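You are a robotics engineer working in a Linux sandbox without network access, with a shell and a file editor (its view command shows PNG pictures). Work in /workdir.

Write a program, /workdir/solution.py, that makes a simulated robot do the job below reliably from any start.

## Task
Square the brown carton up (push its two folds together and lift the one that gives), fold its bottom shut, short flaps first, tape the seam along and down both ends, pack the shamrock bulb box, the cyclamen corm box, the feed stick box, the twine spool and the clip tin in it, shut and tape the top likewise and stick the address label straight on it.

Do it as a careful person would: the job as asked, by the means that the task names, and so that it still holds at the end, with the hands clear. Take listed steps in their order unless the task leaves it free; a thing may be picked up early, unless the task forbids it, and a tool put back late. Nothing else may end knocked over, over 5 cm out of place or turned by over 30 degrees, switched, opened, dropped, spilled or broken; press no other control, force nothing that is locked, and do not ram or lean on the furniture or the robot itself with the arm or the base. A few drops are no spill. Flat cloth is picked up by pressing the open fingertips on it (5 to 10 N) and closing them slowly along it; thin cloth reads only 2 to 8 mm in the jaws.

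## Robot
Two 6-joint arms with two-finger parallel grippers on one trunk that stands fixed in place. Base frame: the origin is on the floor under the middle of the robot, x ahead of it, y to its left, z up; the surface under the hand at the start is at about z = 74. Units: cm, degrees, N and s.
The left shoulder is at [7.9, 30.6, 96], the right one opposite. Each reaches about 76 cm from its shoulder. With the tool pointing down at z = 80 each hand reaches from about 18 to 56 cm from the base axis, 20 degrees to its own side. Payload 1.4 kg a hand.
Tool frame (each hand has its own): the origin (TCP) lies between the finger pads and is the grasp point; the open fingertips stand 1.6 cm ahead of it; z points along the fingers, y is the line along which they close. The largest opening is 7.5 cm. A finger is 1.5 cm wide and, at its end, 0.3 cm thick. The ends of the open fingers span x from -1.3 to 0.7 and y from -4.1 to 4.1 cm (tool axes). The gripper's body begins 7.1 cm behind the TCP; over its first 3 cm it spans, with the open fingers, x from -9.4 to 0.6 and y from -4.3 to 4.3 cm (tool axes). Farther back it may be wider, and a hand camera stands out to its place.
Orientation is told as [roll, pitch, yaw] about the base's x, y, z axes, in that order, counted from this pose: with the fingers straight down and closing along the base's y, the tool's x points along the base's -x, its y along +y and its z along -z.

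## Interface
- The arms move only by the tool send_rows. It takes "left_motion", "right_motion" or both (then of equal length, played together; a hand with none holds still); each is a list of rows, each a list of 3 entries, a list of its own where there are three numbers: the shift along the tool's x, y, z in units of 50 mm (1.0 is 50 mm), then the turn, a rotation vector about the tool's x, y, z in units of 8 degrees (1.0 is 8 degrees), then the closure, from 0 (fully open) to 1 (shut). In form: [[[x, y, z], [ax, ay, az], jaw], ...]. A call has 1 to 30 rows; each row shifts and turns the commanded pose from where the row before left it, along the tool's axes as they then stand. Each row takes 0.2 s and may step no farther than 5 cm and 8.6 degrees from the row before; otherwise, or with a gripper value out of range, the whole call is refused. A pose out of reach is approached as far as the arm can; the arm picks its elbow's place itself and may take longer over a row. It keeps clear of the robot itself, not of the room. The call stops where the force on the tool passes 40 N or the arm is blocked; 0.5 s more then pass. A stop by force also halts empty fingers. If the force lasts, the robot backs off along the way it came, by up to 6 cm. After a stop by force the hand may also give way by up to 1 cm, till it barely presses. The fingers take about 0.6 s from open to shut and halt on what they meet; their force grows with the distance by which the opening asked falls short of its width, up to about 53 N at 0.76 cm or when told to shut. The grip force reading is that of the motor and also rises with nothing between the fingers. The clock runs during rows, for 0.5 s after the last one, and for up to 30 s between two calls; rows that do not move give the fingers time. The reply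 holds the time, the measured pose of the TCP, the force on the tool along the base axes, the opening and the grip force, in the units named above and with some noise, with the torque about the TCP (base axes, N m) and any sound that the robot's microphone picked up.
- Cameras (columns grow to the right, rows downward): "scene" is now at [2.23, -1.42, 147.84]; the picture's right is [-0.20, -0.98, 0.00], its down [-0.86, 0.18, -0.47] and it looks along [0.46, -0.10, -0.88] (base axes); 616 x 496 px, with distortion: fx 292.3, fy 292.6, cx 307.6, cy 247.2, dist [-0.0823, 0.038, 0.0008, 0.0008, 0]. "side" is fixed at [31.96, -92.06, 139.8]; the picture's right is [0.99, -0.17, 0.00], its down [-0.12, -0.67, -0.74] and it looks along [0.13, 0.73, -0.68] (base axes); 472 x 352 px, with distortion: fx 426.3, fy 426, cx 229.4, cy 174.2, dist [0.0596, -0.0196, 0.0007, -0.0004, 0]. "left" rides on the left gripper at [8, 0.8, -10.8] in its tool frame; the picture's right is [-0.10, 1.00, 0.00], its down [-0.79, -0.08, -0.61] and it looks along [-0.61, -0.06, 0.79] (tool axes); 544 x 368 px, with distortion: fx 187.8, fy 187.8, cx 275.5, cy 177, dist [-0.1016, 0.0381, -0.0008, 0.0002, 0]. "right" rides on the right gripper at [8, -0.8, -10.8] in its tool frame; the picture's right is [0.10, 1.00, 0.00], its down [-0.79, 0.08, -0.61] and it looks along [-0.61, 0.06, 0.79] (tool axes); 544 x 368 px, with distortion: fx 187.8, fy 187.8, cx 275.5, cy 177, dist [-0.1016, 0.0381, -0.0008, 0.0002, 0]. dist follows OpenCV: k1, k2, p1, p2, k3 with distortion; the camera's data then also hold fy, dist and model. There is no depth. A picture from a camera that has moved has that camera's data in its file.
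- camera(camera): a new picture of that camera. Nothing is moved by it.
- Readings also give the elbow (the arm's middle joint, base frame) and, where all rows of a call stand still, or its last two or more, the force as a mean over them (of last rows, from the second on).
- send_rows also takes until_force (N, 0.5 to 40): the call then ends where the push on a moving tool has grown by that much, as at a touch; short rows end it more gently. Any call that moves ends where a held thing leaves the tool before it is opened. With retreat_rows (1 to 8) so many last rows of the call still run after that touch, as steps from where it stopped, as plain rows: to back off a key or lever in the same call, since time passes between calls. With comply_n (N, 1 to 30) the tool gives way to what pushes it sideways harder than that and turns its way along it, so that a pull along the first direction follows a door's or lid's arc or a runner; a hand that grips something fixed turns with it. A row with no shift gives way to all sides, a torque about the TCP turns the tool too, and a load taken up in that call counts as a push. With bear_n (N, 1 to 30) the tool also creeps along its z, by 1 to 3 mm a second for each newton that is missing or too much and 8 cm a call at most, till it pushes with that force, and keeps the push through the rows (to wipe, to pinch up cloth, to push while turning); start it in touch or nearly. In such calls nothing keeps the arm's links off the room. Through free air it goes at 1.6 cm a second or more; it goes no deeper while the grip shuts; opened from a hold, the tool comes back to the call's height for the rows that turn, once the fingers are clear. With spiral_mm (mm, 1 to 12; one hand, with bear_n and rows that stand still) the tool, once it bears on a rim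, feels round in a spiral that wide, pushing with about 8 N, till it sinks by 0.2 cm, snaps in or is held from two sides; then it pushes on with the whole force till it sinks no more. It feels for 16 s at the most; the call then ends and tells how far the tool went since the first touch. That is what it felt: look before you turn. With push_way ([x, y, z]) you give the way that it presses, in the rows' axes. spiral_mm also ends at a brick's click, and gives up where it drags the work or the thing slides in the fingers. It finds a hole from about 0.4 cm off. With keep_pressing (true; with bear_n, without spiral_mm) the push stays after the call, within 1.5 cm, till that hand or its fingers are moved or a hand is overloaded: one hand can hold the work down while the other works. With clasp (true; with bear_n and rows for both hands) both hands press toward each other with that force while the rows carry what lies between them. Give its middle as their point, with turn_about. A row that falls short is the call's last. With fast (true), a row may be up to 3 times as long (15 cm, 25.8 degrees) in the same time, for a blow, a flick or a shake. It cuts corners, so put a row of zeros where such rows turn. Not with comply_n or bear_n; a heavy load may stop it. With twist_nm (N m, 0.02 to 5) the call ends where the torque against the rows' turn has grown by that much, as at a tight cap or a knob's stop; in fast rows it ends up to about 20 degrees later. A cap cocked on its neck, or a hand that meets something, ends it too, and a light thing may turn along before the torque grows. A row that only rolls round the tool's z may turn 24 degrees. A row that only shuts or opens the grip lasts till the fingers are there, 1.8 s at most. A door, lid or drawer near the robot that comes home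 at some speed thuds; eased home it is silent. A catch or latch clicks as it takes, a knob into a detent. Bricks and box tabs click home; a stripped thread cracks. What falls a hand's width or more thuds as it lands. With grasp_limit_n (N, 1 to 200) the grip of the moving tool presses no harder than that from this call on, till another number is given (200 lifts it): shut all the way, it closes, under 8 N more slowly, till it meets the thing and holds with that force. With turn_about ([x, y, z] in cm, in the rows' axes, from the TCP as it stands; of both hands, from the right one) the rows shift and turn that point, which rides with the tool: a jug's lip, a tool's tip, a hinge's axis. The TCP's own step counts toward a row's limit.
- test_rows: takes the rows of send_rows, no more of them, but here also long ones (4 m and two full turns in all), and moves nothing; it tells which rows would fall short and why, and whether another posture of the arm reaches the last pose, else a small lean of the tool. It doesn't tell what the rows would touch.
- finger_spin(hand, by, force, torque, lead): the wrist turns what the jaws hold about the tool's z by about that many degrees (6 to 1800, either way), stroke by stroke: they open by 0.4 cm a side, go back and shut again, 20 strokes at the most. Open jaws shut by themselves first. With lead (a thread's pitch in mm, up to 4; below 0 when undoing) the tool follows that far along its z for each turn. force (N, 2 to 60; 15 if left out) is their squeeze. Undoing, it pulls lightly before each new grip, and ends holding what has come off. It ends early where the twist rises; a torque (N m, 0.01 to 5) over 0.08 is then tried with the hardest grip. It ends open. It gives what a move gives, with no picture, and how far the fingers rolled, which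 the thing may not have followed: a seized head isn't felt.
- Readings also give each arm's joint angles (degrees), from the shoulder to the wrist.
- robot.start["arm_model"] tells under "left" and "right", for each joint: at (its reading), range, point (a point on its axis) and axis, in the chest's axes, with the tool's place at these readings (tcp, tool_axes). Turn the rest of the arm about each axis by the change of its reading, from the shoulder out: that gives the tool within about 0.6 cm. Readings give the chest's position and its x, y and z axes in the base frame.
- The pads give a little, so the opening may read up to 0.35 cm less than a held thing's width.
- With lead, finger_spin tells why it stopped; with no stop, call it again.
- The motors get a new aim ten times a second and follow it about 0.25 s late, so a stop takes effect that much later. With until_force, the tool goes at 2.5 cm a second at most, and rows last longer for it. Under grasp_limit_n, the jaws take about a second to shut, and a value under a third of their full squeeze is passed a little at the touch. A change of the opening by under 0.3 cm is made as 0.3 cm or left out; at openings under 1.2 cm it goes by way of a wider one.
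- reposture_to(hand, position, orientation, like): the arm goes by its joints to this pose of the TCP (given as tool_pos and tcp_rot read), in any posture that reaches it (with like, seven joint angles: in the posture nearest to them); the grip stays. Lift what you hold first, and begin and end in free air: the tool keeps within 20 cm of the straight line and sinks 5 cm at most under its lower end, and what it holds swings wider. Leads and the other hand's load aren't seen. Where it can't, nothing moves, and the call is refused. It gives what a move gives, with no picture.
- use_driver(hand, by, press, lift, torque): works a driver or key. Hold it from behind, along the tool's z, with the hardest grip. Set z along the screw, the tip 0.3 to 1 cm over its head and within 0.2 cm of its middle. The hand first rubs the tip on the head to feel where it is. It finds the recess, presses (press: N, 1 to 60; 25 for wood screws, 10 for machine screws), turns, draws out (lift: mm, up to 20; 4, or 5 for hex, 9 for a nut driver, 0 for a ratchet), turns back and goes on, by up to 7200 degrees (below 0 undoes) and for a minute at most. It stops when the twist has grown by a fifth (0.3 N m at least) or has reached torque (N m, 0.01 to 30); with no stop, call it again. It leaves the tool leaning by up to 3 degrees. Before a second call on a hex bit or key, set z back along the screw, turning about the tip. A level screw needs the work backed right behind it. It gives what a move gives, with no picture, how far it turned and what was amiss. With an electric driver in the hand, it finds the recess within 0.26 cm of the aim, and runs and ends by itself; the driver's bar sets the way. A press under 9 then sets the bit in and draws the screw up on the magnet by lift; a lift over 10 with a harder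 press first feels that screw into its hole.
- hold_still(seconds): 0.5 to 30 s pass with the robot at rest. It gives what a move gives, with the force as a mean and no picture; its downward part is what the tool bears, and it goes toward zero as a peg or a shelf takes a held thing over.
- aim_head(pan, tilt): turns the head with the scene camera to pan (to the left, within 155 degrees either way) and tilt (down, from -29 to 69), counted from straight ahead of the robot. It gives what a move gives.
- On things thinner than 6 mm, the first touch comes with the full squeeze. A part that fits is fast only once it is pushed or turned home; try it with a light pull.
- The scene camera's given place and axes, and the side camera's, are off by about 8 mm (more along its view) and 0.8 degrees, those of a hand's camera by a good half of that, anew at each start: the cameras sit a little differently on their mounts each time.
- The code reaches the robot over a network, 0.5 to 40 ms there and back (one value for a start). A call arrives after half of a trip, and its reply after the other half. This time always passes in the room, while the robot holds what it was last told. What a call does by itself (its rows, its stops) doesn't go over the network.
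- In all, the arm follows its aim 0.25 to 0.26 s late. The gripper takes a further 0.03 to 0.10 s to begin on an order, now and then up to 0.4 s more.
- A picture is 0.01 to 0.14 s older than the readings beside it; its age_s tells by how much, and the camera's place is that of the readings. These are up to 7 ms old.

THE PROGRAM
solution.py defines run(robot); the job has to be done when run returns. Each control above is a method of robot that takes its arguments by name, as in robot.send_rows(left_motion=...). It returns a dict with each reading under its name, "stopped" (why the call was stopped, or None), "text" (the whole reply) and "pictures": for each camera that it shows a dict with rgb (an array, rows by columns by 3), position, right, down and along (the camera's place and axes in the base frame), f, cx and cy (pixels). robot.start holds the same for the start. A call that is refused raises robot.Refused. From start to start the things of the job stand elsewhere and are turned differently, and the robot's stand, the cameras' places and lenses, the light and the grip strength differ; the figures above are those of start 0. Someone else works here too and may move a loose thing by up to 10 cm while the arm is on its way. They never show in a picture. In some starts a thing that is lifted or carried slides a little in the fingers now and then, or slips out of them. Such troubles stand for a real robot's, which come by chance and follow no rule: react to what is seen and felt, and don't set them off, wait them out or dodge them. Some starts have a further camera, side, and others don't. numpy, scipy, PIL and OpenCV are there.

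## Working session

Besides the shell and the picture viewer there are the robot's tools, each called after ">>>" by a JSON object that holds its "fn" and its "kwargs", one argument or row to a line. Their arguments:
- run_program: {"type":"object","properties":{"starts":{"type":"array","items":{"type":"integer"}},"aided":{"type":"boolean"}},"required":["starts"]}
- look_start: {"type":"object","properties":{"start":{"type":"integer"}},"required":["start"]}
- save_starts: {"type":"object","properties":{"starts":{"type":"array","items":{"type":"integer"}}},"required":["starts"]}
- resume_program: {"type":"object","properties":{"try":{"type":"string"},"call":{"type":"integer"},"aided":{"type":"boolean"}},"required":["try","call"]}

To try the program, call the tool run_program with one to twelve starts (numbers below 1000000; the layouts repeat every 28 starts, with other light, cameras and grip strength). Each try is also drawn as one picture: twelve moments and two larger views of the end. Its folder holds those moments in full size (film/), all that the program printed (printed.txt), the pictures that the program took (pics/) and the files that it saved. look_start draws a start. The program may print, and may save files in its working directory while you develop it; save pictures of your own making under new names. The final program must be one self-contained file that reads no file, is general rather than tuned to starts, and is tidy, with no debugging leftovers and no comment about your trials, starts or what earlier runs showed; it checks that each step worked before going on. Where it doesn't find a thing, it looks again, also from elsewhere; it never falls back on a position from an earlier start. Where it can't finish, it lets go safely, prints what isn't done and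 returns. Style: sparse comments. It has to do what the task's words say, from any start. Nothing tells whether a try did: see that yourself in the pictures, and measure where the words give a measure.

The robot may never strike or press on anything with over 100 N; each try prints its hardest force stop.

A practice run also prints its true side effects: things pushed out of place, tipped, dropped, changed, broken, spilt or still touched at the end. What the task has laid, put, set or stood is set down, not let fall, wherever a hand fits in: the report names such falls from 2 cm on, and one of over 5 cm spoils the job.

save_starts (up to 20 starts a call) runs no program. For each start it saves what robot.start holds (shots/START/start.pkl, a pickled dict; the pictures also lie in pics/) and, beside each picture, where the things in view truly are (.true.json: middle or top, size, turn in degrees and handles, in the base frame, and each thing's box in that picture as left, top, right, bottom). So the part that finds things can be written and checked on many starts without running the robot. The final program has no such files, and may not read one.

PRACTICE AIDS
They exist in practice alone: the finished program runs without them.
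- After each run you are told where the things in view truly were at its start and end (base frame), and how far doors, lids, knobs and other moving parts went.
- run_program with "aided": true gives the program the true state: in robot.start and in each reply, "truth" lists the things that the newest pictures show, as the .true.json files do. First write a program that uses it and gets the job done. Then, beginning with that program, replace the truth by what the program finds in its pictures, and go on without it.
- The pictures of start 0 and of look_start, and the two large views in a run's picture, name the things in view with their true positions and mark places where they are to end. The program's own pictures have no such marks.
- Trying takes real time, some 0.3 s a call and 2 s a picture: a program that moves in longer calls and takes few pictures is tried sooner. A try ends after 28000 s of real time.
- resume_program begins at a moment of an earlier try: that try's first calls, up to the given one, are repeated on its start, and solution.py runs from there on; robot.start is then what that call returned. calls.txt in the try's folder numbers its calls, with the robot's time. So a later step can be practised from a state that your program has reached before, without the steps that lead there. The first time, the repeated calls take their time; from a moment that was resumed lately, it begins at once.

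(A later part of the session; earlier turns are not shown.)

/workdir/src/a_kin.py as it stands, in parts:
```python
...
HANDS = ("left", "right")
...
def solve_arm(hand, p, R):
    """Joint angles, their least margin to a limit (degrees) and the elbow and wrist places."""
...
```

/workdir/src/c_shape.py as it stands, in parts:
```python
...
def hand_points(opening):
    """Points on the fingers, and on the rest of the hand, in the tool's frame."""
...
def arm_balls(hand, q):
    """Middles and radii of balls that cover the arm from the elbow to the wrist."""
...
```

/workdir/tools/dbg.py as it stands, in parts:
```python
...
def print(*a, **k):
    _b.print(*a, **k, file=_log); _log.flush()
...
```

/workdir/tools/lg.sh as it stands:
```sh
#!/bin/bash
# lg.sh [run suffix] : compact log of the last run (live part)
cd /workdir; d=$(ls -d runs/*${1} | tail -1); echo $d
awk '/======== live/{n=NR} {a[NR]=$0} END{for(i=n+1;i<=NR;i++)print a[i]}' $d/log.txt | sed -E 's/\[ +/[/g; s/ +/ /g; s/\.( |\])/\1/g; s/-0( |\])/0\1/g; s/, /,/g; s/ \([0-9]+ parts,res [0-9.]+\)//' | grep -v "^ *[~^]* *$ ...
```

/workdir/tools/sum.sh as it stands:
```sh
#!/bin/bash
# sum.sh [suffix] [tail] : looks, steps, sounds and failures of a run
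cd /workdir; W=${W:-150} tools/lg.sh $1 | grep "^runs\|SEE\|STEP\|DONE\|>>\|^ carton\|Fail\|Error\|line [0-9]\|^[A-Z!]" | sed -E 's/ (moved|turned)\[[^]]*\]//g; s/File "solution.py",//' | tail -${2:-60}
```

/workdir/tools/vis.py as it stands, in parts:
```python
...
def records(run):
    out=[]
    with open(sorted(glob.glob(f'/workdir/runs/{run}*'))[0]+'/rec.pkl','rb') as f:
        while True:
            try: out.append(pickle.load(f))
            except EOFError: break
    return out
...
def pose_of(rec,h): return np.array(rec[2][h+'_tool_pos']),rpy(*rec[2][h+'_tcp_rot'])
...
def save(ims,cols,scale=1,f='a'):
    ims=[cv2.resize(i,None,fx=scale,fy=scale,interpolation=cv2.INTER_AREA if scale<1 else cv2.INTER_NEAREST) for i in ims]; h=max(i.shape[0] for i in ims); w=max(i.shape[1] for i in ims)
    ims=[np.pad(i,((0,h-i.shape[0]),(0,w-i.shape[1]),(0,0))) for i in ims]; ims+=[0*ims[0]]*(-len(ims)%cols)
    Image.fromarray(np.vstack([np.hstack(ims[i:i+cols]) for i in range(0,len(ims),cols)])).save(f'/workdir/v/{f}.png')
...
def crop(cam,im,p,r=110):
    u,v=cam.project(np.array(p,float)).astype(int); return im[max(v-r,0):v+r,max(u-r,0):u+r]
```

>>> {"fn": "resume_program", "kwargs": {
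  "try": "096_start4",
  "call": 118,
  "aided": true
}}

```text
start 4: the program ran to its end; ended at 446 s after 66 calls; force stops 0; side effects: parcel back bottom is still touched; picture: runs/097_start4/film.png
truly, at the start (base frame, cm): brown carton middle [49.5, -6.5, 74.2], turned -90.0 degrees; shamrock bulb box middle [50.2, 33.1, 76.0], turned 86.0 degrees; brown carton inside top [45.0, -6.5, 82.8], turned -90.0 degrees; cyclamen corm box middle [58.4, 27.0, 76.0], turned 121.0 degrees; feed stick box middle [41.2, 25.3, 75.2], turned 130.0 degrees; twine spool middle [69.4, 27.5, 75.9], turned 145.0 degrees; clip tin middle [39.6, 13.8, 75.5], turned -174.0 degrees; address label middle [59.0, 14.0, 81.5], turned -90.0 degrees; brown carton front bottom flap middle [40.1, -6.5, 74.2], turned to 0.0 degrees (shut 90.0, open 0.0); brown carton left bottom flap middle [40.5, -3.0, 74.9], turned to 0.0 degrees (shut 90.0, open 0.0); brown carton back bottom flap middle [40.1, -23.5, 75.2], turned to 0.0 degrees (shut 90.0, open 0.0); brown carton left wall middle [49.5, -3.0, 74.9], turned to 2.0 degrees (shut 90.0, open 0.0); brown carton right bottom flap middle [40.5, -27.0, 74.5], turned to -0.0 degrees (shut 90.0, open 0.0); brown carton back wall middle [49.5, -23.5, 75.2], turned to 178.0 degrees (shut 90.0, open 0.0); spider plantlet middle [49.9, 73.3, 79.8], turned 90.0 degrees; brown carton right wall middle [49.5, -27.0, 74.5], turned to 2.0 degrees (shut 90.0, open 0.0)
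truly, at the end (base frame, cm): brown carton middle [36.7, -23.1, 87.6], turned -48.0 degrees; shamrock bulb box middle [50.2, 33.1, 76.0], turned 86.0 degrees; brown carton inside top [43.1, -17.3, 92.1], turned -48.0 degrees; cyclamen corm box middle [58.4, 27.0, 76.0], turned 121.0 degrees; feed stick box middle [41.2, 25.3, 75.2], turned 130.0 degrees; twine spool middle [69.4, 27.5, 75.9], turned 145.0 degrees; clip tin middle [33.6, 18.4, 75.5], turned 6.0 degrees; address label middle [59.0, 14.0, 81.5], turned -90.0 degrees; brown carton back bottom flap middle [46.4, -14.4, 92.7], turned to 90.3 degrees (shut 90.0, open 0.0); brown carton right bottom flap middle [48.4, -23.1, 92.3], turned to 90.0 degrees (shut 90.0, open 0.0); brown carton front bottom flap middle [38.3, -21.6, 96.4], turned to 31.1 degrees (shut 90.0, open 0.0); brown carton back wall middle [49.6, -11.5, 87.6], turned to 90.2 degrees (shut 90.0, open 0.0); brown carton left bottom flap middle [37.9, -11.5, 92.3], turned to 90.0 degrees (shut 90.0, open 0.0); brown carton right wall middle [51.3, -26.3, 87.6], turned to 89.8 degrees (shut 90.0, open 0.0); brown carton left wall middle [35.0, -8.2, 87.6], turned to 89.8 degrees (shut 90.0, open 0.0); brown carton back top flap middle [49.5, -11.5, 78.3], turned to 0.9 degrees (shut 90.0, open 0.0)
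truly, parts that move: brown carton front bottom flap turns from 90 (shut) to 0 (open) degrees: 0 at the start, -0.4 to 41.8 on the way, 31.1 at the end; brown carton left bottom flap turns from 90 (shut) to 0 (open) degrees: 0 at the start, 0 to 128.9 on the way, 90 at the end; brown carton back bottom flap turns from 90 (shut) to 0 (open) degrees: 0 at the start, 0 to 90.3 on the way, 90.3 at the end; brown carton left wall turns from 90 (shut) to 0 (open) degrees: 2 at the start, 2 to 92.3 on the way, 89.8 at the end; brown carton right bottom flap turns from 90 (shut) to 0 (open) degrees: -0 at the start, -0 to 130.8 on the way, 90 at the end; brown carton back wall turns from 90 (shut) to 0 (open) degrees: 178 at the start, 87.7 to 178 on the way, 90.2 at the end; brown carton right wall turns from 90 (shut) to 0 (open) degrees: 2 at the start, 2 to 92.3 on the way, 89.8 at the end; brown carton right top flap turns from 90 (shut) to 0 (open) degrees: -0 at the start, -0 to -0 on the way, -0 at the end
```

```bash
cd /workdir && tools/sum.sh "" 80
```

```text
runs/097_start4
#118 SEE carry<bring carton [46.2 -17.3 87.7] way -88.3 shear 88 fits 0.75/0.04
 carton [46.4 -16.9 87.6] shear 89 flaps [[0,0,0,0],[0,0,0,1]]
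#127 SEE carry<bring carton [43.5 -17.1 87.7] way -79.7 shear 91 fits 0.66/0.07
 carton [43.7 -16.7 87.6] shear 92 flaps [[0,0,0,0],[0,0,0,1]]
#133 SEE fold_short<fold_bottom carton [43.5 -16.9 87.7] way -79.6 shear 91 fits 0.65/0.05
 carton [43.7 -16.5 87.6] shear 92 flaps [[0,68,0,66],[0,0,0,1]]
#135 SEE take_flap<fold_near carton [43.5 -17 87.7] way -79.6 shear 91 fits 0.70/0.07
 carton [43.7 -16.5 87.6] shear 92 flaps [[0,68,0,66],[0,0,0,0]]
#145 SEE fold_near<fold_bottom carton [43.2 -17.5 87.7] way -80.0 shear 91 fits 0.69/0.07
 carton [43.3 -17 87.6] shear 90 flaps [[34,86,0,85],[0,0,0,1]]
=== STEP 3 fetching the tape gun at call 145 clock 355 cpu 7
#149 SEE gun by right: [50 -50.2 10.2]
#158 SEE gun by right: [51.9 -60.1 -99.5]
=== STEP 4 taping the bottom at call 158 clock 384 cpu 8
#162 SEE carry<bring carton [43.3 -17.5 87.7] way -80.2 shear 91 fits 0.78/0.05
 carton [43.3 -17 87.6] shear 90 flaps [[34,86,0,85],[0,0,0,1]]
#171 SEE carry<bring carton [43.3 -17.3 87.7] way -47.5 shear 90 fits 0.73/0.02
 carton [43.4 -16.8 87.6] shear 90 flaps [[33,86,0,85],[0,0,0,1]]
#173 SEE take_flap<hold_shut carton [43.3 -17.3 87.7] way -47.5 shear 90 fits 0.73/0.02
 carton [43.5 -16.8 87.6] shear 90 flaps [[33,86,0,85],[0,0,0,0]]
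#182 SEE hold_shut<tape_seam carton [43.1 -17.8 87.7] way -47.8 shear 90 fits 0.64/0.00
 carton [43.1 -17.3 87.6] shear 90 flaps [[31,90,90,90],[0,0,0,1]]
 >> #184 left hand out of reach,approached as far as the arm can: row 18 (row 18: the arm would meet the other arm; short by 1.0 cm and 2.0 degrees)
Traceback (most recent call last):
<run_path>.Failed: the left arm was stopped on its way: None
```

```bash
cd /workdir && W=200 tools/lg.sh | tail -22 | head -8; cat > /tmp/t.py <<'E'
exec(open('/workdir/tools/vis.py').read())
R=records('097'); r=R[184]; print(r[2]['text'][:400])
P={h:pose_of(r,h) for h in HANDS}; Q={h:solve_arm(h,*P[h])[0] for h in HANDS}; print(Q)
parts={}
for h in HANDS:
    f,b=hand_points(round(r[2][h+'_opening'],1)); a,t=arm_balls(h,Q[h]); p,A=P[h]
    parts[h]=dict(f=(f@A.T+p,0),b=(b[:-20]@A.T+p,0),cam=(b[-20:]@A.T+p,0),arm=(a,t))
for k,(a,ta) in parts['left'].items():
    print(k,{m:round((cdist(a,b)-np.reshape(ta,(-1,1))-np.reshape(tb,(1,-1))).min(),1) for m,(b,tb) in parts['right'].items()})
E
python3 /tmp/t.py; grep -l "would meet" runs/*/log.txt | head -20
```

```text
#180 434s leave_flap<hold_shut | l p[32.5 -4.4 94.4] e[-0.1 0.1 -0.2] a1 F[1 -1 -1] o1.28
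#181 436s hold_shut<tape_seam | r p[46.7 -18.1 94.1] e[0.2 -0.1 -0.3] a1 F[3 0 16] o0.0
#182 SEE hold_shut<tape_seam carton [43.1 -17.8 87.7] way -47.8 shear 90 fits 0.64/0.00
 carton [43.1 -17.3 87.6] moved[0 0.6 -0.1] turned[0 0 0] shear 90 flaps [[31,90,90,90],[0,0,0,1]]
 >> #184 left hand out of reach,approached as far as the arm can: row 18 (row 18: the arm would meet the other arm; short by 1.0 cm and 2.0 degrees)
#184 446s go<approach | l p[35.3 -12.8 104.8] e[1.6 0.3 0.5] a4 F[0 0 0] o7.48
Traceback (most recent call last):
 File "solution.py",line 2169,in run
clock: 445.9
left_tool_pos: [35.04, -12.96, 104.98]
left_tcp_rot: [-0.4, -44.2, -48.6]
left_ft_force: [-0.1, -0.1, 0.0]
left_torque: [0.05, -0.01, 0.04]
left_opening: 7.48
left_gripper_force: 0.0
left_joint angles: [57.2, 26.4, 0.0, 64.4, 45.3, 95.6, 6.2]
left_elbow: [13.4, 18.4, 119.59]
left hand out of reach, approached as far as the arm can: row 18 (row 18: the arm would meet the other arm; sho
{'left': array([-57.21,  26.5 ,  64.19,  45.39,   5.59,  -6.19]), 'right': array([  8.14,  39.82,  61.81,  73.83,  30.2 , -29.71])}
f {'f': np.float64(10.2), 'b': np.float64(8.5), 'cam': np.float64(11.7), 'arm': np.float64(4.2)}
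b {'f': np.float64(16.7), 'b': np.float64(13.7), 'cam': np.float64(16.8), 'arm': np.float64(5.3)}
cam {'f': np.float64(23.6), 'b': np.float64(21.4), 'cam': np.float64(24.5), 'arm': np.float64(15.2)}
arm {'f': np.float64(24.5), 'b': np.float64(20.8), 'cam': np.float64(24.6), 'arm': np.float64(9.1)}
runs/020_start4/log.txt
runs/021_start4/log.txt
runs/022_start4/log.txt
runs/023_start4/log.txt
runs/073_start4/log.txt
runs/097_start4/log.txt
```

```bash
cd /workdir && python3 -c "
from PIL import Image; import glob
f=sorted(glob.glob('runs/097_start4/film/*'))[-1]; im=Image.open(f); print(f,im.size); im.crop((170,60,520,330)).resize((700,540)).save('v/a.png')"
```

```text
runs/097_start4/film/11_446s.png (640, 400)
```

View /workdir/v/a.png

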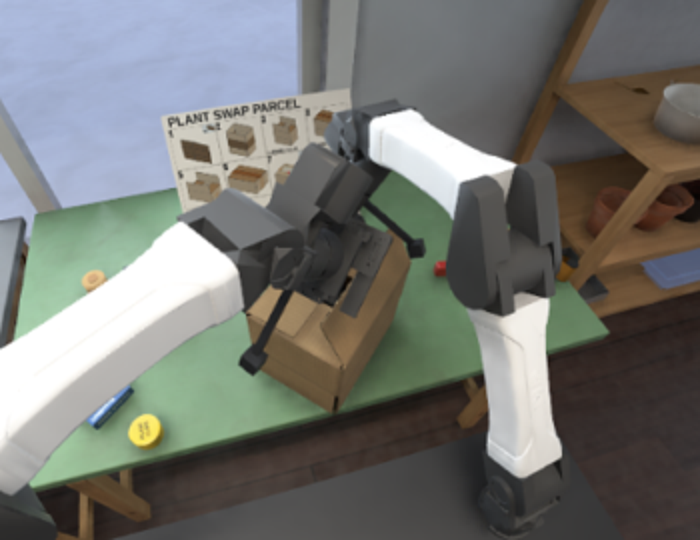

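```bash
cd /workdir && grep -h -o "out of reach[^|]*" runs/*/log.txt | sed -E 's/[0-9]+(\.[0-9]+)?/N/g' | cut -c1-200 | sort | uniq -c | sort -rn | head -12
```

```text
     12 out of reach'}")
      6 out of reach, approached as far as the arm can: row N (row N: joint N at its end (N is at the shoulder); short by N cm and N degrees)
      4 out of reach, approached as far as the arm can: row N (row N: the arm would meet the robot's body; short by N cm and N degrees)
      3 out of reach
      2 out of reach, approached as far as the arm can: row N (row N: the arm is stretched; short by N cm and N degrees)
      1 out of reach, approached as far as the arm can: row N (row N: the arm would meet the other arm; short by N cm and N degrees) 
      1 out of reach, approached as far as the arm can: row N (row N: the arm would meet the other arm; short by N cm and N degrees)
      1 out of reach, approached as far as the arm can: row N (row N: the arm is stretched; short by N cm and N degrees) 
      1 out of reach, approached as far as the arm can: row N (row N: the arm can't take that pose from this posture; short by N cm and N degrees)
```

```bash
cd /workdir && ls && wc -l src/*
```

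```text
__pycache__
exp
old
pics
runs
shots
solution.py
src
start0
tools
v
  142 src/a_kin.py
  214 src/b_rig.py
   46 src/c_shape.py
  146 src/d_plan.py
  114 src/e_things.py
  310 src/f_see.py
  141 src/g_eyes.py
  242 src/h_square.py
  106 src/i_fold.py
  125 src/j_tape.py
  187 src/k_pack.py
   42 src/l_label.py
  116 src/m_job.py
 1931 total
```

```bash
cd /workdir && cat src/a_kin.py src/b_rig.py src/c_shape.py
```

```text
from functools import lru_cache, partial
from itertools import product

import numpy as np
import cv2
from scipy.optimize import least_squares
from scipy.spatial.distance import cdist
from scipy.spatial.transform import Rotation

HANDS = ("left", "right")
X, Y, Z = np.eye(3)
DOWN = np.diag([-1.0, 1.0, -1.0])


def vec(*a):
    return np.array(a, float)


def unit(v):
    v = np.asarray(v, float)
    return v / np.linalg.norm(v)


def turn(axis, degrees):
    return Rotation.from_rotvec(unit(axis) * np.radians(degrees)).as_matrix()


def rpy(roll, pitch, yaw):
    return Rotation.from_euler("xyz", [roll, pitch, yaw], degrees=True).as_matrix() @ DOWN


def to_rpy(R):
    return Rotation.from_matrix(R @ DOWN).as_euler("xyz", degrees=True)


def rotvec(R):
    return np.degrees(Rotation.from_matrix(R).as_rotvec())


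def from_rotvec(v):
    return Rotation.from_rotvec(np.radians(v)).as_matrix()


def aim(z, x):
    """Tool axes with the fingers along z and the camera's side toward x."""
    z = unit(z)
    x = unit(np.asarray(x, float) - z * np.dot(x, z))
    return np.column_stack([x, cross(z, x), z])


def cross(a, b):
    return np.array([a[1] * b[2] - a[2] * b[1], a[2] * b[0] - a[0] * b[2], a[0] * b[1] - a[1] * b[0]])


def sin(degrees):
    return np.sin(np.radians(degrees))


def cos(degrees):
    return np.cos(np.radians(degrees))


def heading(degrees):
    return vec(cos(degrees), sin(degrees), 0)


def bearing(v):
    return np.degrees(np.arctan2(v[1], v[0]))


def wrap(a, period=360.0):
    return (a + period / 2) % period - period / 2


# Arm: base yaw, three parallel pitch joints, a side bend and a roll.
UPPER, FORE, FORE_BEND, WRIST, HAND, HAND_SIDE = 26.4, 25.22, 13.76, 7.4, 16.65, 4.42
LIMITS = np.array([[-148, 173], [-88, 118], [2, 175], [-88, 88], [-88, 88], [-118, 118]], float)


def shoulder(hand):
    return vec(6, 30 if hand == "left" else -30, 96)


def solve_arm(hand, p, R):
    """Joint angles, their least margin to a limit (degrees) and the elbow and wrist places."""
    w = p - R @ vec(HAND_SIDE, 0, HAND) - shoulder(hand)
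    q1 = np.arctan2(w[1], w[0])
    u, n = vec(np.cos(q1), np.sin(q1), 0), vec(-np.sin(q1), np.cos(q1), 0)
    z = R[:, 2]
    pitch = np.arctan2(z @ u, z[2]) % (2 * np.pi)
    q5 = np.arcsin(np.clip(z @ n, -1, 1))
    x0 = u * np.cos(pitch) - Z * np.sin(pitch)
    q6 = np.arctan2(R[:, 0] @ cross(z, x0), R[:, 0] @ x0)
    r, h = w @ u - WRIST * np.sin(pitch) - 2.0, w[2] - WRIST * np.cos(pitch)
    d = np.hypot(r, h)
    c = (d * d - UPPER**2 - FORE**2) / (2 * UPPER * FORE)
    bend = np.arccos(np.clip(c, -1, 1))
    q2 = np.arctan2(r, h) - np.arctan2(FORE * np.sin(bend), UPPER + FORE * np.cos(bend))
    q = np.degrees([q1, q2, bend, 0, q5, q6])
    q[2] += FORE_BEND
    q[3] = wrap(np.degrees(pitch) - q[1] - q[2])
    low, high = q - LIMITS[:, 0], LIMITS[:, 1] - q
    low[0] = high[0] = 140 - abs(q[0])
    low[2] = np.degrees(bend) - 10 if c < 1 else -10 - 100 * (c - 1)
    elbow = shoulder(hand) + u * (2 + UPPER * np.sin(q2)) + Z * UPPER * np.cos(q2)
    return q, min(low.min(), high.min()), elbow, shoulder(hand) + u * (r + 2) + Z * h


def margin(hand, p, R):
    return solve_arm(hand, np.asarray(p, float), R)[1]


def chain(hand, q):
    """Points on the joint axes, the axes, and the tool's pose."""
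    q = np.radians(q)
    u, n = vec(np.cos(q[0]), np.sin(q[0]), 0), vec(-np.sin(q[0]), np.cos(q[0]), 0)
    pitch = q[1] + q[2] + q[3]
    upper, fore, wrist = (u * np.sin(a) + Z * np.cos(a) for a in (q[1], q[1] + q[2] - np.radians(FORE_BEND), pitch))
    points = shoulder(hand) + np.cumsum([0 * u, 2 * u, UPPER * upper, FORE * fore, WRIST * wrist, 0 * u], 0)
    x0 = u * np.cos(pitch) - Z * np.sin(pitch)
    z = wrist * np.cos(q[4]) + n * np.sin(q[4])
    y0 = n * np.cos(q[4]) - wrist * np.sin(q[4])
    x, y = x0 * np.cos(q[5]) + y0 * np.sin(q[5]), y0 * np.cos(q[5]) - x0 * np.sin(q[5])
    return points, np.array([Z, n, n, n, -x0, z]), points[4] + HAND_SIDE * x + HAND * z, np.column_stack([x, y, z])


def joint_torques(hand, q, point, force):
    points, axes, _, _ = chain(hand, q)
    return (np.cross(point - points, force) * axes).sum(1) / 100


def reachable(hand, p, R, point=np.zeros(3)):
    """The pose itself or, beyond the joints' range, the nearest one that keeps the tool's point in place."""
    q, spare = solve_arm(hand, p, R)[:2]
    if spare >= 5:
        return p, R
    low, high = LIMITS[:, 0] + vec(15, 5.5, 27.5, 5.5, 5.5, 5.5), LIMITS[:, 1] - 5.5

    def miss(q):
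        at, axes = chain(hand, q)[2:]
        return np.r_[8 * (at + axes @ point - p - R @ point), rotvec(R.T @ axes)]
    return chain(hand, least_squares(miss, np.clip(q, low + 0.1, high - 0.1), bounds=(low, high), xtol=1e-4).x)[2:]


class Failed(Exception):
    pass


# Ranges of log(green / red), log(green / blue) and log brightness, counted from the table's colour.
COLOURS = {
    "table": ((-0.12, 0.11), (-0.15, 0.15), (-1.6, 0.45)),
    "green": ((0.12, 1.0), (-0.08, 0.7), (-2.0, 0.6)),
    "pink": ((-1.5, -0.38), (-1.2, -0.27), (-1.5, 1.0)),
    "blue": ((-0.14, 0.8), (-1.3, -0.32), (-2.0, 0.8)),
    "yellow": ((-0.4, -0.1), (0.25, 2.0), (-1.2, 0.9)),
    "tan": ((-0.58, -0.3), (0.0, 0.36), (-1.0, 0.7)),
    "white": ((-0.36, -0.12), (-0.34, -0.03), (0.15, 1.2)),
    "grey": ((-0.36, -0.05), (-0.5, -0.14), (-3.0, 1.2)),
    "card": ((-0.62, -0.24), (-0.08, 0.42), (-1.3, 0.6)),
    "tape": ((-1.2, -0.45), (0.42, 2.0), (-1.6, 0.5)),
    "red": ((-3.0, -0.85), (-0.6, 0.3), (-2.0, 0.5)),
    "warm": ((-3.0, -0.4), (-0.7, 2.0), (-2.0, 1.0)),
}


class Camera:
    def __init__(self, data):
        self.rgb = np.ascontiguousarray(data["rgb"])
        self.pos = np.array(data["position"], float)
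        axes = np.column_stack([data["right"], data["down"], data["along"]])
        self.R = Rotation.from_matrix(axes).as_matrix()
        self.K = np.array([[data["f"], 0, data["cx"]], [0, data.get("fy", data["f"]), data["cy"]], [0, 0, 1]])
        self.dist = np.array(data.get("dist", np.zeros(5)), float)
        self.smooth = cv2.GaussianBlur(self.rgb.astype(np.float32), (0, 0), 0.7) + 4
        red, green, blue = cv2.split(np.log(self.smooth))
        tone = np.dstack([green - red, green - blue, (red + green + blue) / 3])
        table = tone[(np.abs(tone[..., 0] - 0.23) < 0.13) & (np.abs(tone[..., 1] - 0.22) < 0.12) & (tone[..., 2] > 4)]
        self.tone = tone - (np.median(table, 0) if len(table) > 3000 else (0.23, 0.21, 4.9))

    def mask(self, *colours):
        return np.any([self.printed() if name == "print" else cv2.inRange(self.tone, *zip(*COLOURS[name])) for name in colours], 0)

    def printed(self):
        """Fine white print on green, which blurs to the table's colour."""
        light, table = self.tone[..., 2], self.mask("table")
        grain = cv2.GaussianBlur(np.abs(light - cv2.medianBlur(light, 5)), (0, 0), 1.5)
        return table & (light > -0.25) & (grain > 0.012 + 1.5 * np.median(grain[table]))

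    def project(self, points):
        c = (np.asarray(points, float) - self.pos) @ self.R
        depth = np.maximum(c[..., 2], 1e-3)
        x, y = np.clip(c[..., 0] / depth, -4, 4), np.clip(c[..., 1] / depth, -4, 4)
        k1, k2, p1, p2, k3 = self.dist
        r2 = x * x + y * y
        k = np.polyval([k3, k2, k1, 1], np.minimum(r2, 4))
        u = x * k + 2 * p1 * x * y + p2 * (r2 + 2 * x * x)
        v = y * k + p1 * (r2 + 2 * y * y) + 2 * p2 * x * y
        return np.stack([u * self.K[0, 0] + self.K[0, 2], v * self.K[1, 1] + self.K[1, 2]], -1)

    def rays(self, pixels):
        px = np.asarray(pixels, float)
        stop = (cv2.TERM_CRITERIA_COUNT, 20, 0)
        xy = cv2.undistortPointsIter(px.reshape(-1, 1, 2), self.K, self.dist, None, None, stop).reshape(px.shape)
        return np.concatenate([xy, np.ones(px.shape[:-1] + (1,))], -1) @ self.R.T

    def on_plane(self, pixels, point, normal=Z):
        if np.ndim(point) == 0:
            point = Z * point
        d = self.rays(pixels)
        return self.pos + d * (((point - self.pos) @ normal) / (d @ normal))[..., None]

    def cast(self, points, z):
        """Where the points appear on a level plane."""
        d = points - self.pos
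        return self.pos + d * ((z - self.pos[2]) / np.minimum(d[..., 2:], -0.5))


GIVE = np.degrees(1 / vec(80, 80, 80, 10, 10, 10))
NO_PUSH = (np.zeros(3), np.zeros(3))


class Arm:
    """One arm's errors (joint zeros, base shift, camera mount) and the load that bends it."""

    def __init__(self, hand):
        self.hand = hand
        self.errors = np.zeros(15)
        self.loads = {}

    def true_pose(self, p, R, errors=None):
        errors = self.errors if errors is None else errors
        _, _, p, R = chain(self.hand, solve_arm(self.hand, p, R)[0] + errors[:6])
        return p + errors[6:9], R

    def joints(self, p, R):
        return solve_arm(self.hand, p - self.errors[6:9], R)[0]

    def command(self, p, R, push):
        """The pose to ask for so that the tool comes to p, R, pushing with (force, point in the tool)."""
        q = self.joints(p, R)
        torque = np.zeros(6)
        for force, point in list(self.loads.values()) + [(-push[0], push[1])]:
            torque += joint_torques(self.hand, q, p - self.errors[6:9] + R @ point, force)
        return chain(self.hand, q - self.errors[:6] - GIVE * torque)[2:]

    def reach(self, p, R, push=NO_PUSH):
        """How many degrees the nearest joint stays from its limit."""
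        plain = margin(self.hand, p - self.errors[6:9], R)
        return plain if plain < -5 else min(plain + 6, margin(self.hand, *self.command(p, R, push)))


class Rig:
    """Turns way points in true coordinates into rows."""

    def __init__(self, robot):
        self.robot = robot
        self.last = robot.start
        self.arms = {h: Arm(h) for h in HANDS}
        self.head_error = np.zeros(6)
        self.heard = ""
        self.cmd = {h: self.reading(h) for h in HANDS}
        self.goal = {}
        for h in HANDS:
            self.sync(h, 0.0)

    def sync(self, hand, jaw=None):
        self.goal[hand] = [*self.pose(hand), self.goal[hand][2] if jaw is None else jaw, NO_PUSH]

    def reading(self, hand):
        return np.array(self.last[hand + "_tool_pos"], float), rpy(*self.last[hand + "_tcp_rot"])

    def pose(self, hand):
        return self.arms[hand].true_pose(*self.reading(hand))

    def opening(self, hand):
        return self.last[hand + "_opening"]

    def force(self, hand):
        return np.array(self.last.get(hand + "_mean force", self.last[hand + "_ft_force"]), float)

    def look(self, name):
        cam = Camera(self.robot.camera(camera=name)["pictures"][name])
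        cam.name, cam.given = name, (cam.pos, cam.R)
        if name in HANDS:
            cam.reading, cam.opening = self.reading(name), self.opening(name)
        return self.place(cam)

    def place(self, cam, errors=None):
        pos, R = cam.given
        if cam.name in HANDS:
            errors = self.arms[cam.name].errors if errors is None else errors
            p0, R0 = cam.reading
            p1, R1 = self.arms[cam.name].true_pose(p0, R0, errors)
            cam.pos = p1 + R1 @ (R0.T @ (pos - p0) + errors[12:])
            cam.R = R1 @ from_rotvec(errors[9:12]) @ R0.T @ R
        elif cam.name == "scene":
            errors = self.head_error if errors is None else errors
            cam.pos, cam.R = pos + R @ errors[3:], R @ from_rotvec(errors[:3])
        return cam

    def wait(self, seconds):
        self.last = self.robot.hold_still(seconds=seconds)

    def head(self, pan, tilt):
        self.last = self.robot.aim_head(pan=float(pan), tilt=float(tilt))

    def follow(self, paths, step=3.0, spin=7.0, **options):
        """paths: for each hand a list of (position, axes, jaw, push); None keeps the value before."""
        now = {h: self.goal[h] for h in paths}
        tracks = {h: [] for h in paths}
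        for i in range(max(map(len, paths.values()))):
            goal, count = {}, 1
            for h, path in paths.items():
                given = (tuple(path[i]) if i < len(path) else ()) + (None,) * 4
                goal[h] = [now[h][k] if given[k] is None else given[k] for k in range(4)]
                far = max(np.linalg.norm(goal[h][0] - now[h][0]), np.linalg.norm(goal[h][0] - now[h][0] + 0.4 * (goal[h][3][0] - now[h][3][0]))) / step
                round_ = np.linalg.norm(rotvec(now[h][1].T @ goal[h][1])) / spin
                count = max(count, int(np.ceil(max(far, round_) - 1e-6)))
            for h in paths:
                (p0, R0, _, f0), (p1, R1, jaw, f1) = now[h], goal[h]
                twist = rotvec(R0.T @ R1)
                for s in np.arange(1, count + 1) / count:
                    push = (f0[0] + (f1[0] - f0[0]) * s, f1[1] if f1[0].any() else f0[1])
                    tracks[h].append([p0 + (p1 - p0) * s, R0 @ from_rotvec(twist * s), jaw, push])
                now[h] = goal[h]
        return self.play(tracks, options)

    def play(self, tracks, options):
        rows = {h: [] for h in tracks}
        at = {h: self.cmd[h] for h in tracks}
        for i in range(len(next(iter(tracks.values())))):
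            to = {h: reachable(h, *self.arms[h].command(t[i][0], t[i][1], t[i][3]), t[i][3][1]) for h, t in tracks.items()}
            twist = {h: rotvec(at[h][1].T @ to[h][1]) for h in tracks}
            count = int(max(max(np.linalg.norm(to[h][0] - at[h][0]) / 4.9, np.linalg.norm(twist[h]) / 8.4) for h in tracks)) + 1
            for h in tracks:
                shift = (to[h][0] - at[h][0]) / count
                for k in range(count):
                    R = at[h][1] @ from_rotvec(twist[h] * k / count)
                    rows[h].append([(R.T @ shift / 5).tolist(), (twist[h] / count / 8).tolist(), float(tracks[h][i][2])])
            at = to
        total = len(next(iter(rows.values())))
        chunk = int(np.ceil(total / np.ceil(total / 30)))
        for i in range(0, total, chunk):
            self.last = self.robot.send_rows(**{h + "_motion": r[i:i + chunk] for h, r in rows.items()}, **options)
            self.heard += self.last.get("heard", "")
            if self.last["stopped"] or "out of reach" in self.last["text"]:
                for h in tracks:
                    self.cmd[h] = self.reading(h)
                    self.sync(h, rows[h][i:i + chunk][-1][2])
                return False
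        for h in tracks:
            self.cmd[h], self.goal[h] = at[h], tracks[h][-1]
        return True

    def move(self, hand, p=None, R=None, jaw=None, push=None, **options):
        return self.follow({hand: [(p, R, jaw, push)]}, **options)


def edge_points(corners, closed=False, step=1.0):
    corners = np.array(list(corners) + [corners[0]] * closed, float)
    return np.vstack([np.linspace(a, b, int(np.linalg.norm(b - a) / step) + 2) for a, b in zip(corners, corners[1:])])


@lru_cache(64)
def hand_points(opening):
    """Points on the fingers, and on the rest of the hand, in the tool's frame."""
    fingers, body = [], []
    for side in (-1, 1):
        for inner in (0, 1):
            outline = [(0.7, 2.8, -6), (0.7, 2.8, -4.7), (0.7, 0.3, 1.6), (-0.6, 0.3, 1.6), (-3, 1.2, -1.2), (-6.5, 2.4, -4), (-9.4, 2.8, -5.3)]
            fingers.append(edge_points([(x, side * (opening / 2 + y * (1 - inner)), z) for x, y, z in outline], True))
    for z in (-6, -8.4):
        body.append(edge_points([(0.6, 4.5, z), (-9.4, 4.5, z), (-9.4, -4.5, z), (0.6, -4.5, z)], True, 1.5))
    ring = np.radians(np.arange(0, 360, 45))
    for z in (-10.5, -13, -16, -19):
        body.append(np.column_stack([2.9 * np.cos(ring) - HAND_SIDE, 2.9 * np.sin(ring), z + 0 * ring]))
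    body.append(edge_points([(-1.5, 0, -12.2), (8, 0, -12.2)]))
    for y in (-1.9, 1.9):
        body.append([(7.3, y, -12), (8.9, y, -10.4), (10.5, y, -12), (8.9, y, -13.6)])
    return np.vstack(fingers), np.vstack(body)


def arm_balls(hand, q):
    """Middles and radii of balls that cover the arm from the elbow to the wrist."""
    points, axes = chain(hand, q)[:2]
    along = (points[3] - points[2]) / FORE
    crook = points[2] + along * 4.5 + cross(along, axes[2]) * 4.8
    middles = np.vstack([np.linspace(points[1], points[2], 5), np.linspace(crook, points[3], 6), points[4], points[4] + axes[4] * 4.5])
    return middles, vec(4.5, 4.5, 4.5, 4.5, 5.5, 5.3, 4.2, 3.7, 3.5, 3.5, 4, 3.3, 3.3)


class Box:
    def __init__(self, middle, axes, size, name=""):
        self.middle, self.axes, self.half, self.name = np.array(middle, float), axes, np.array(size, float) / 2, name

    def distance(self, points):
        d = np.abs((points - self.middle) @ self.axes) - self.half
        return np.linalg.norm(np.maximum(d, 0), axis=-1) + np.minimum(d.max(-1), 0)

    def corners(self):
        signs = np.array([(i, j, k) for i in (-1, 1) for j in (-1, 1) for k in (-1, 1)])
        return self.middle + (signs * self.half) @ self.axes.T
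```

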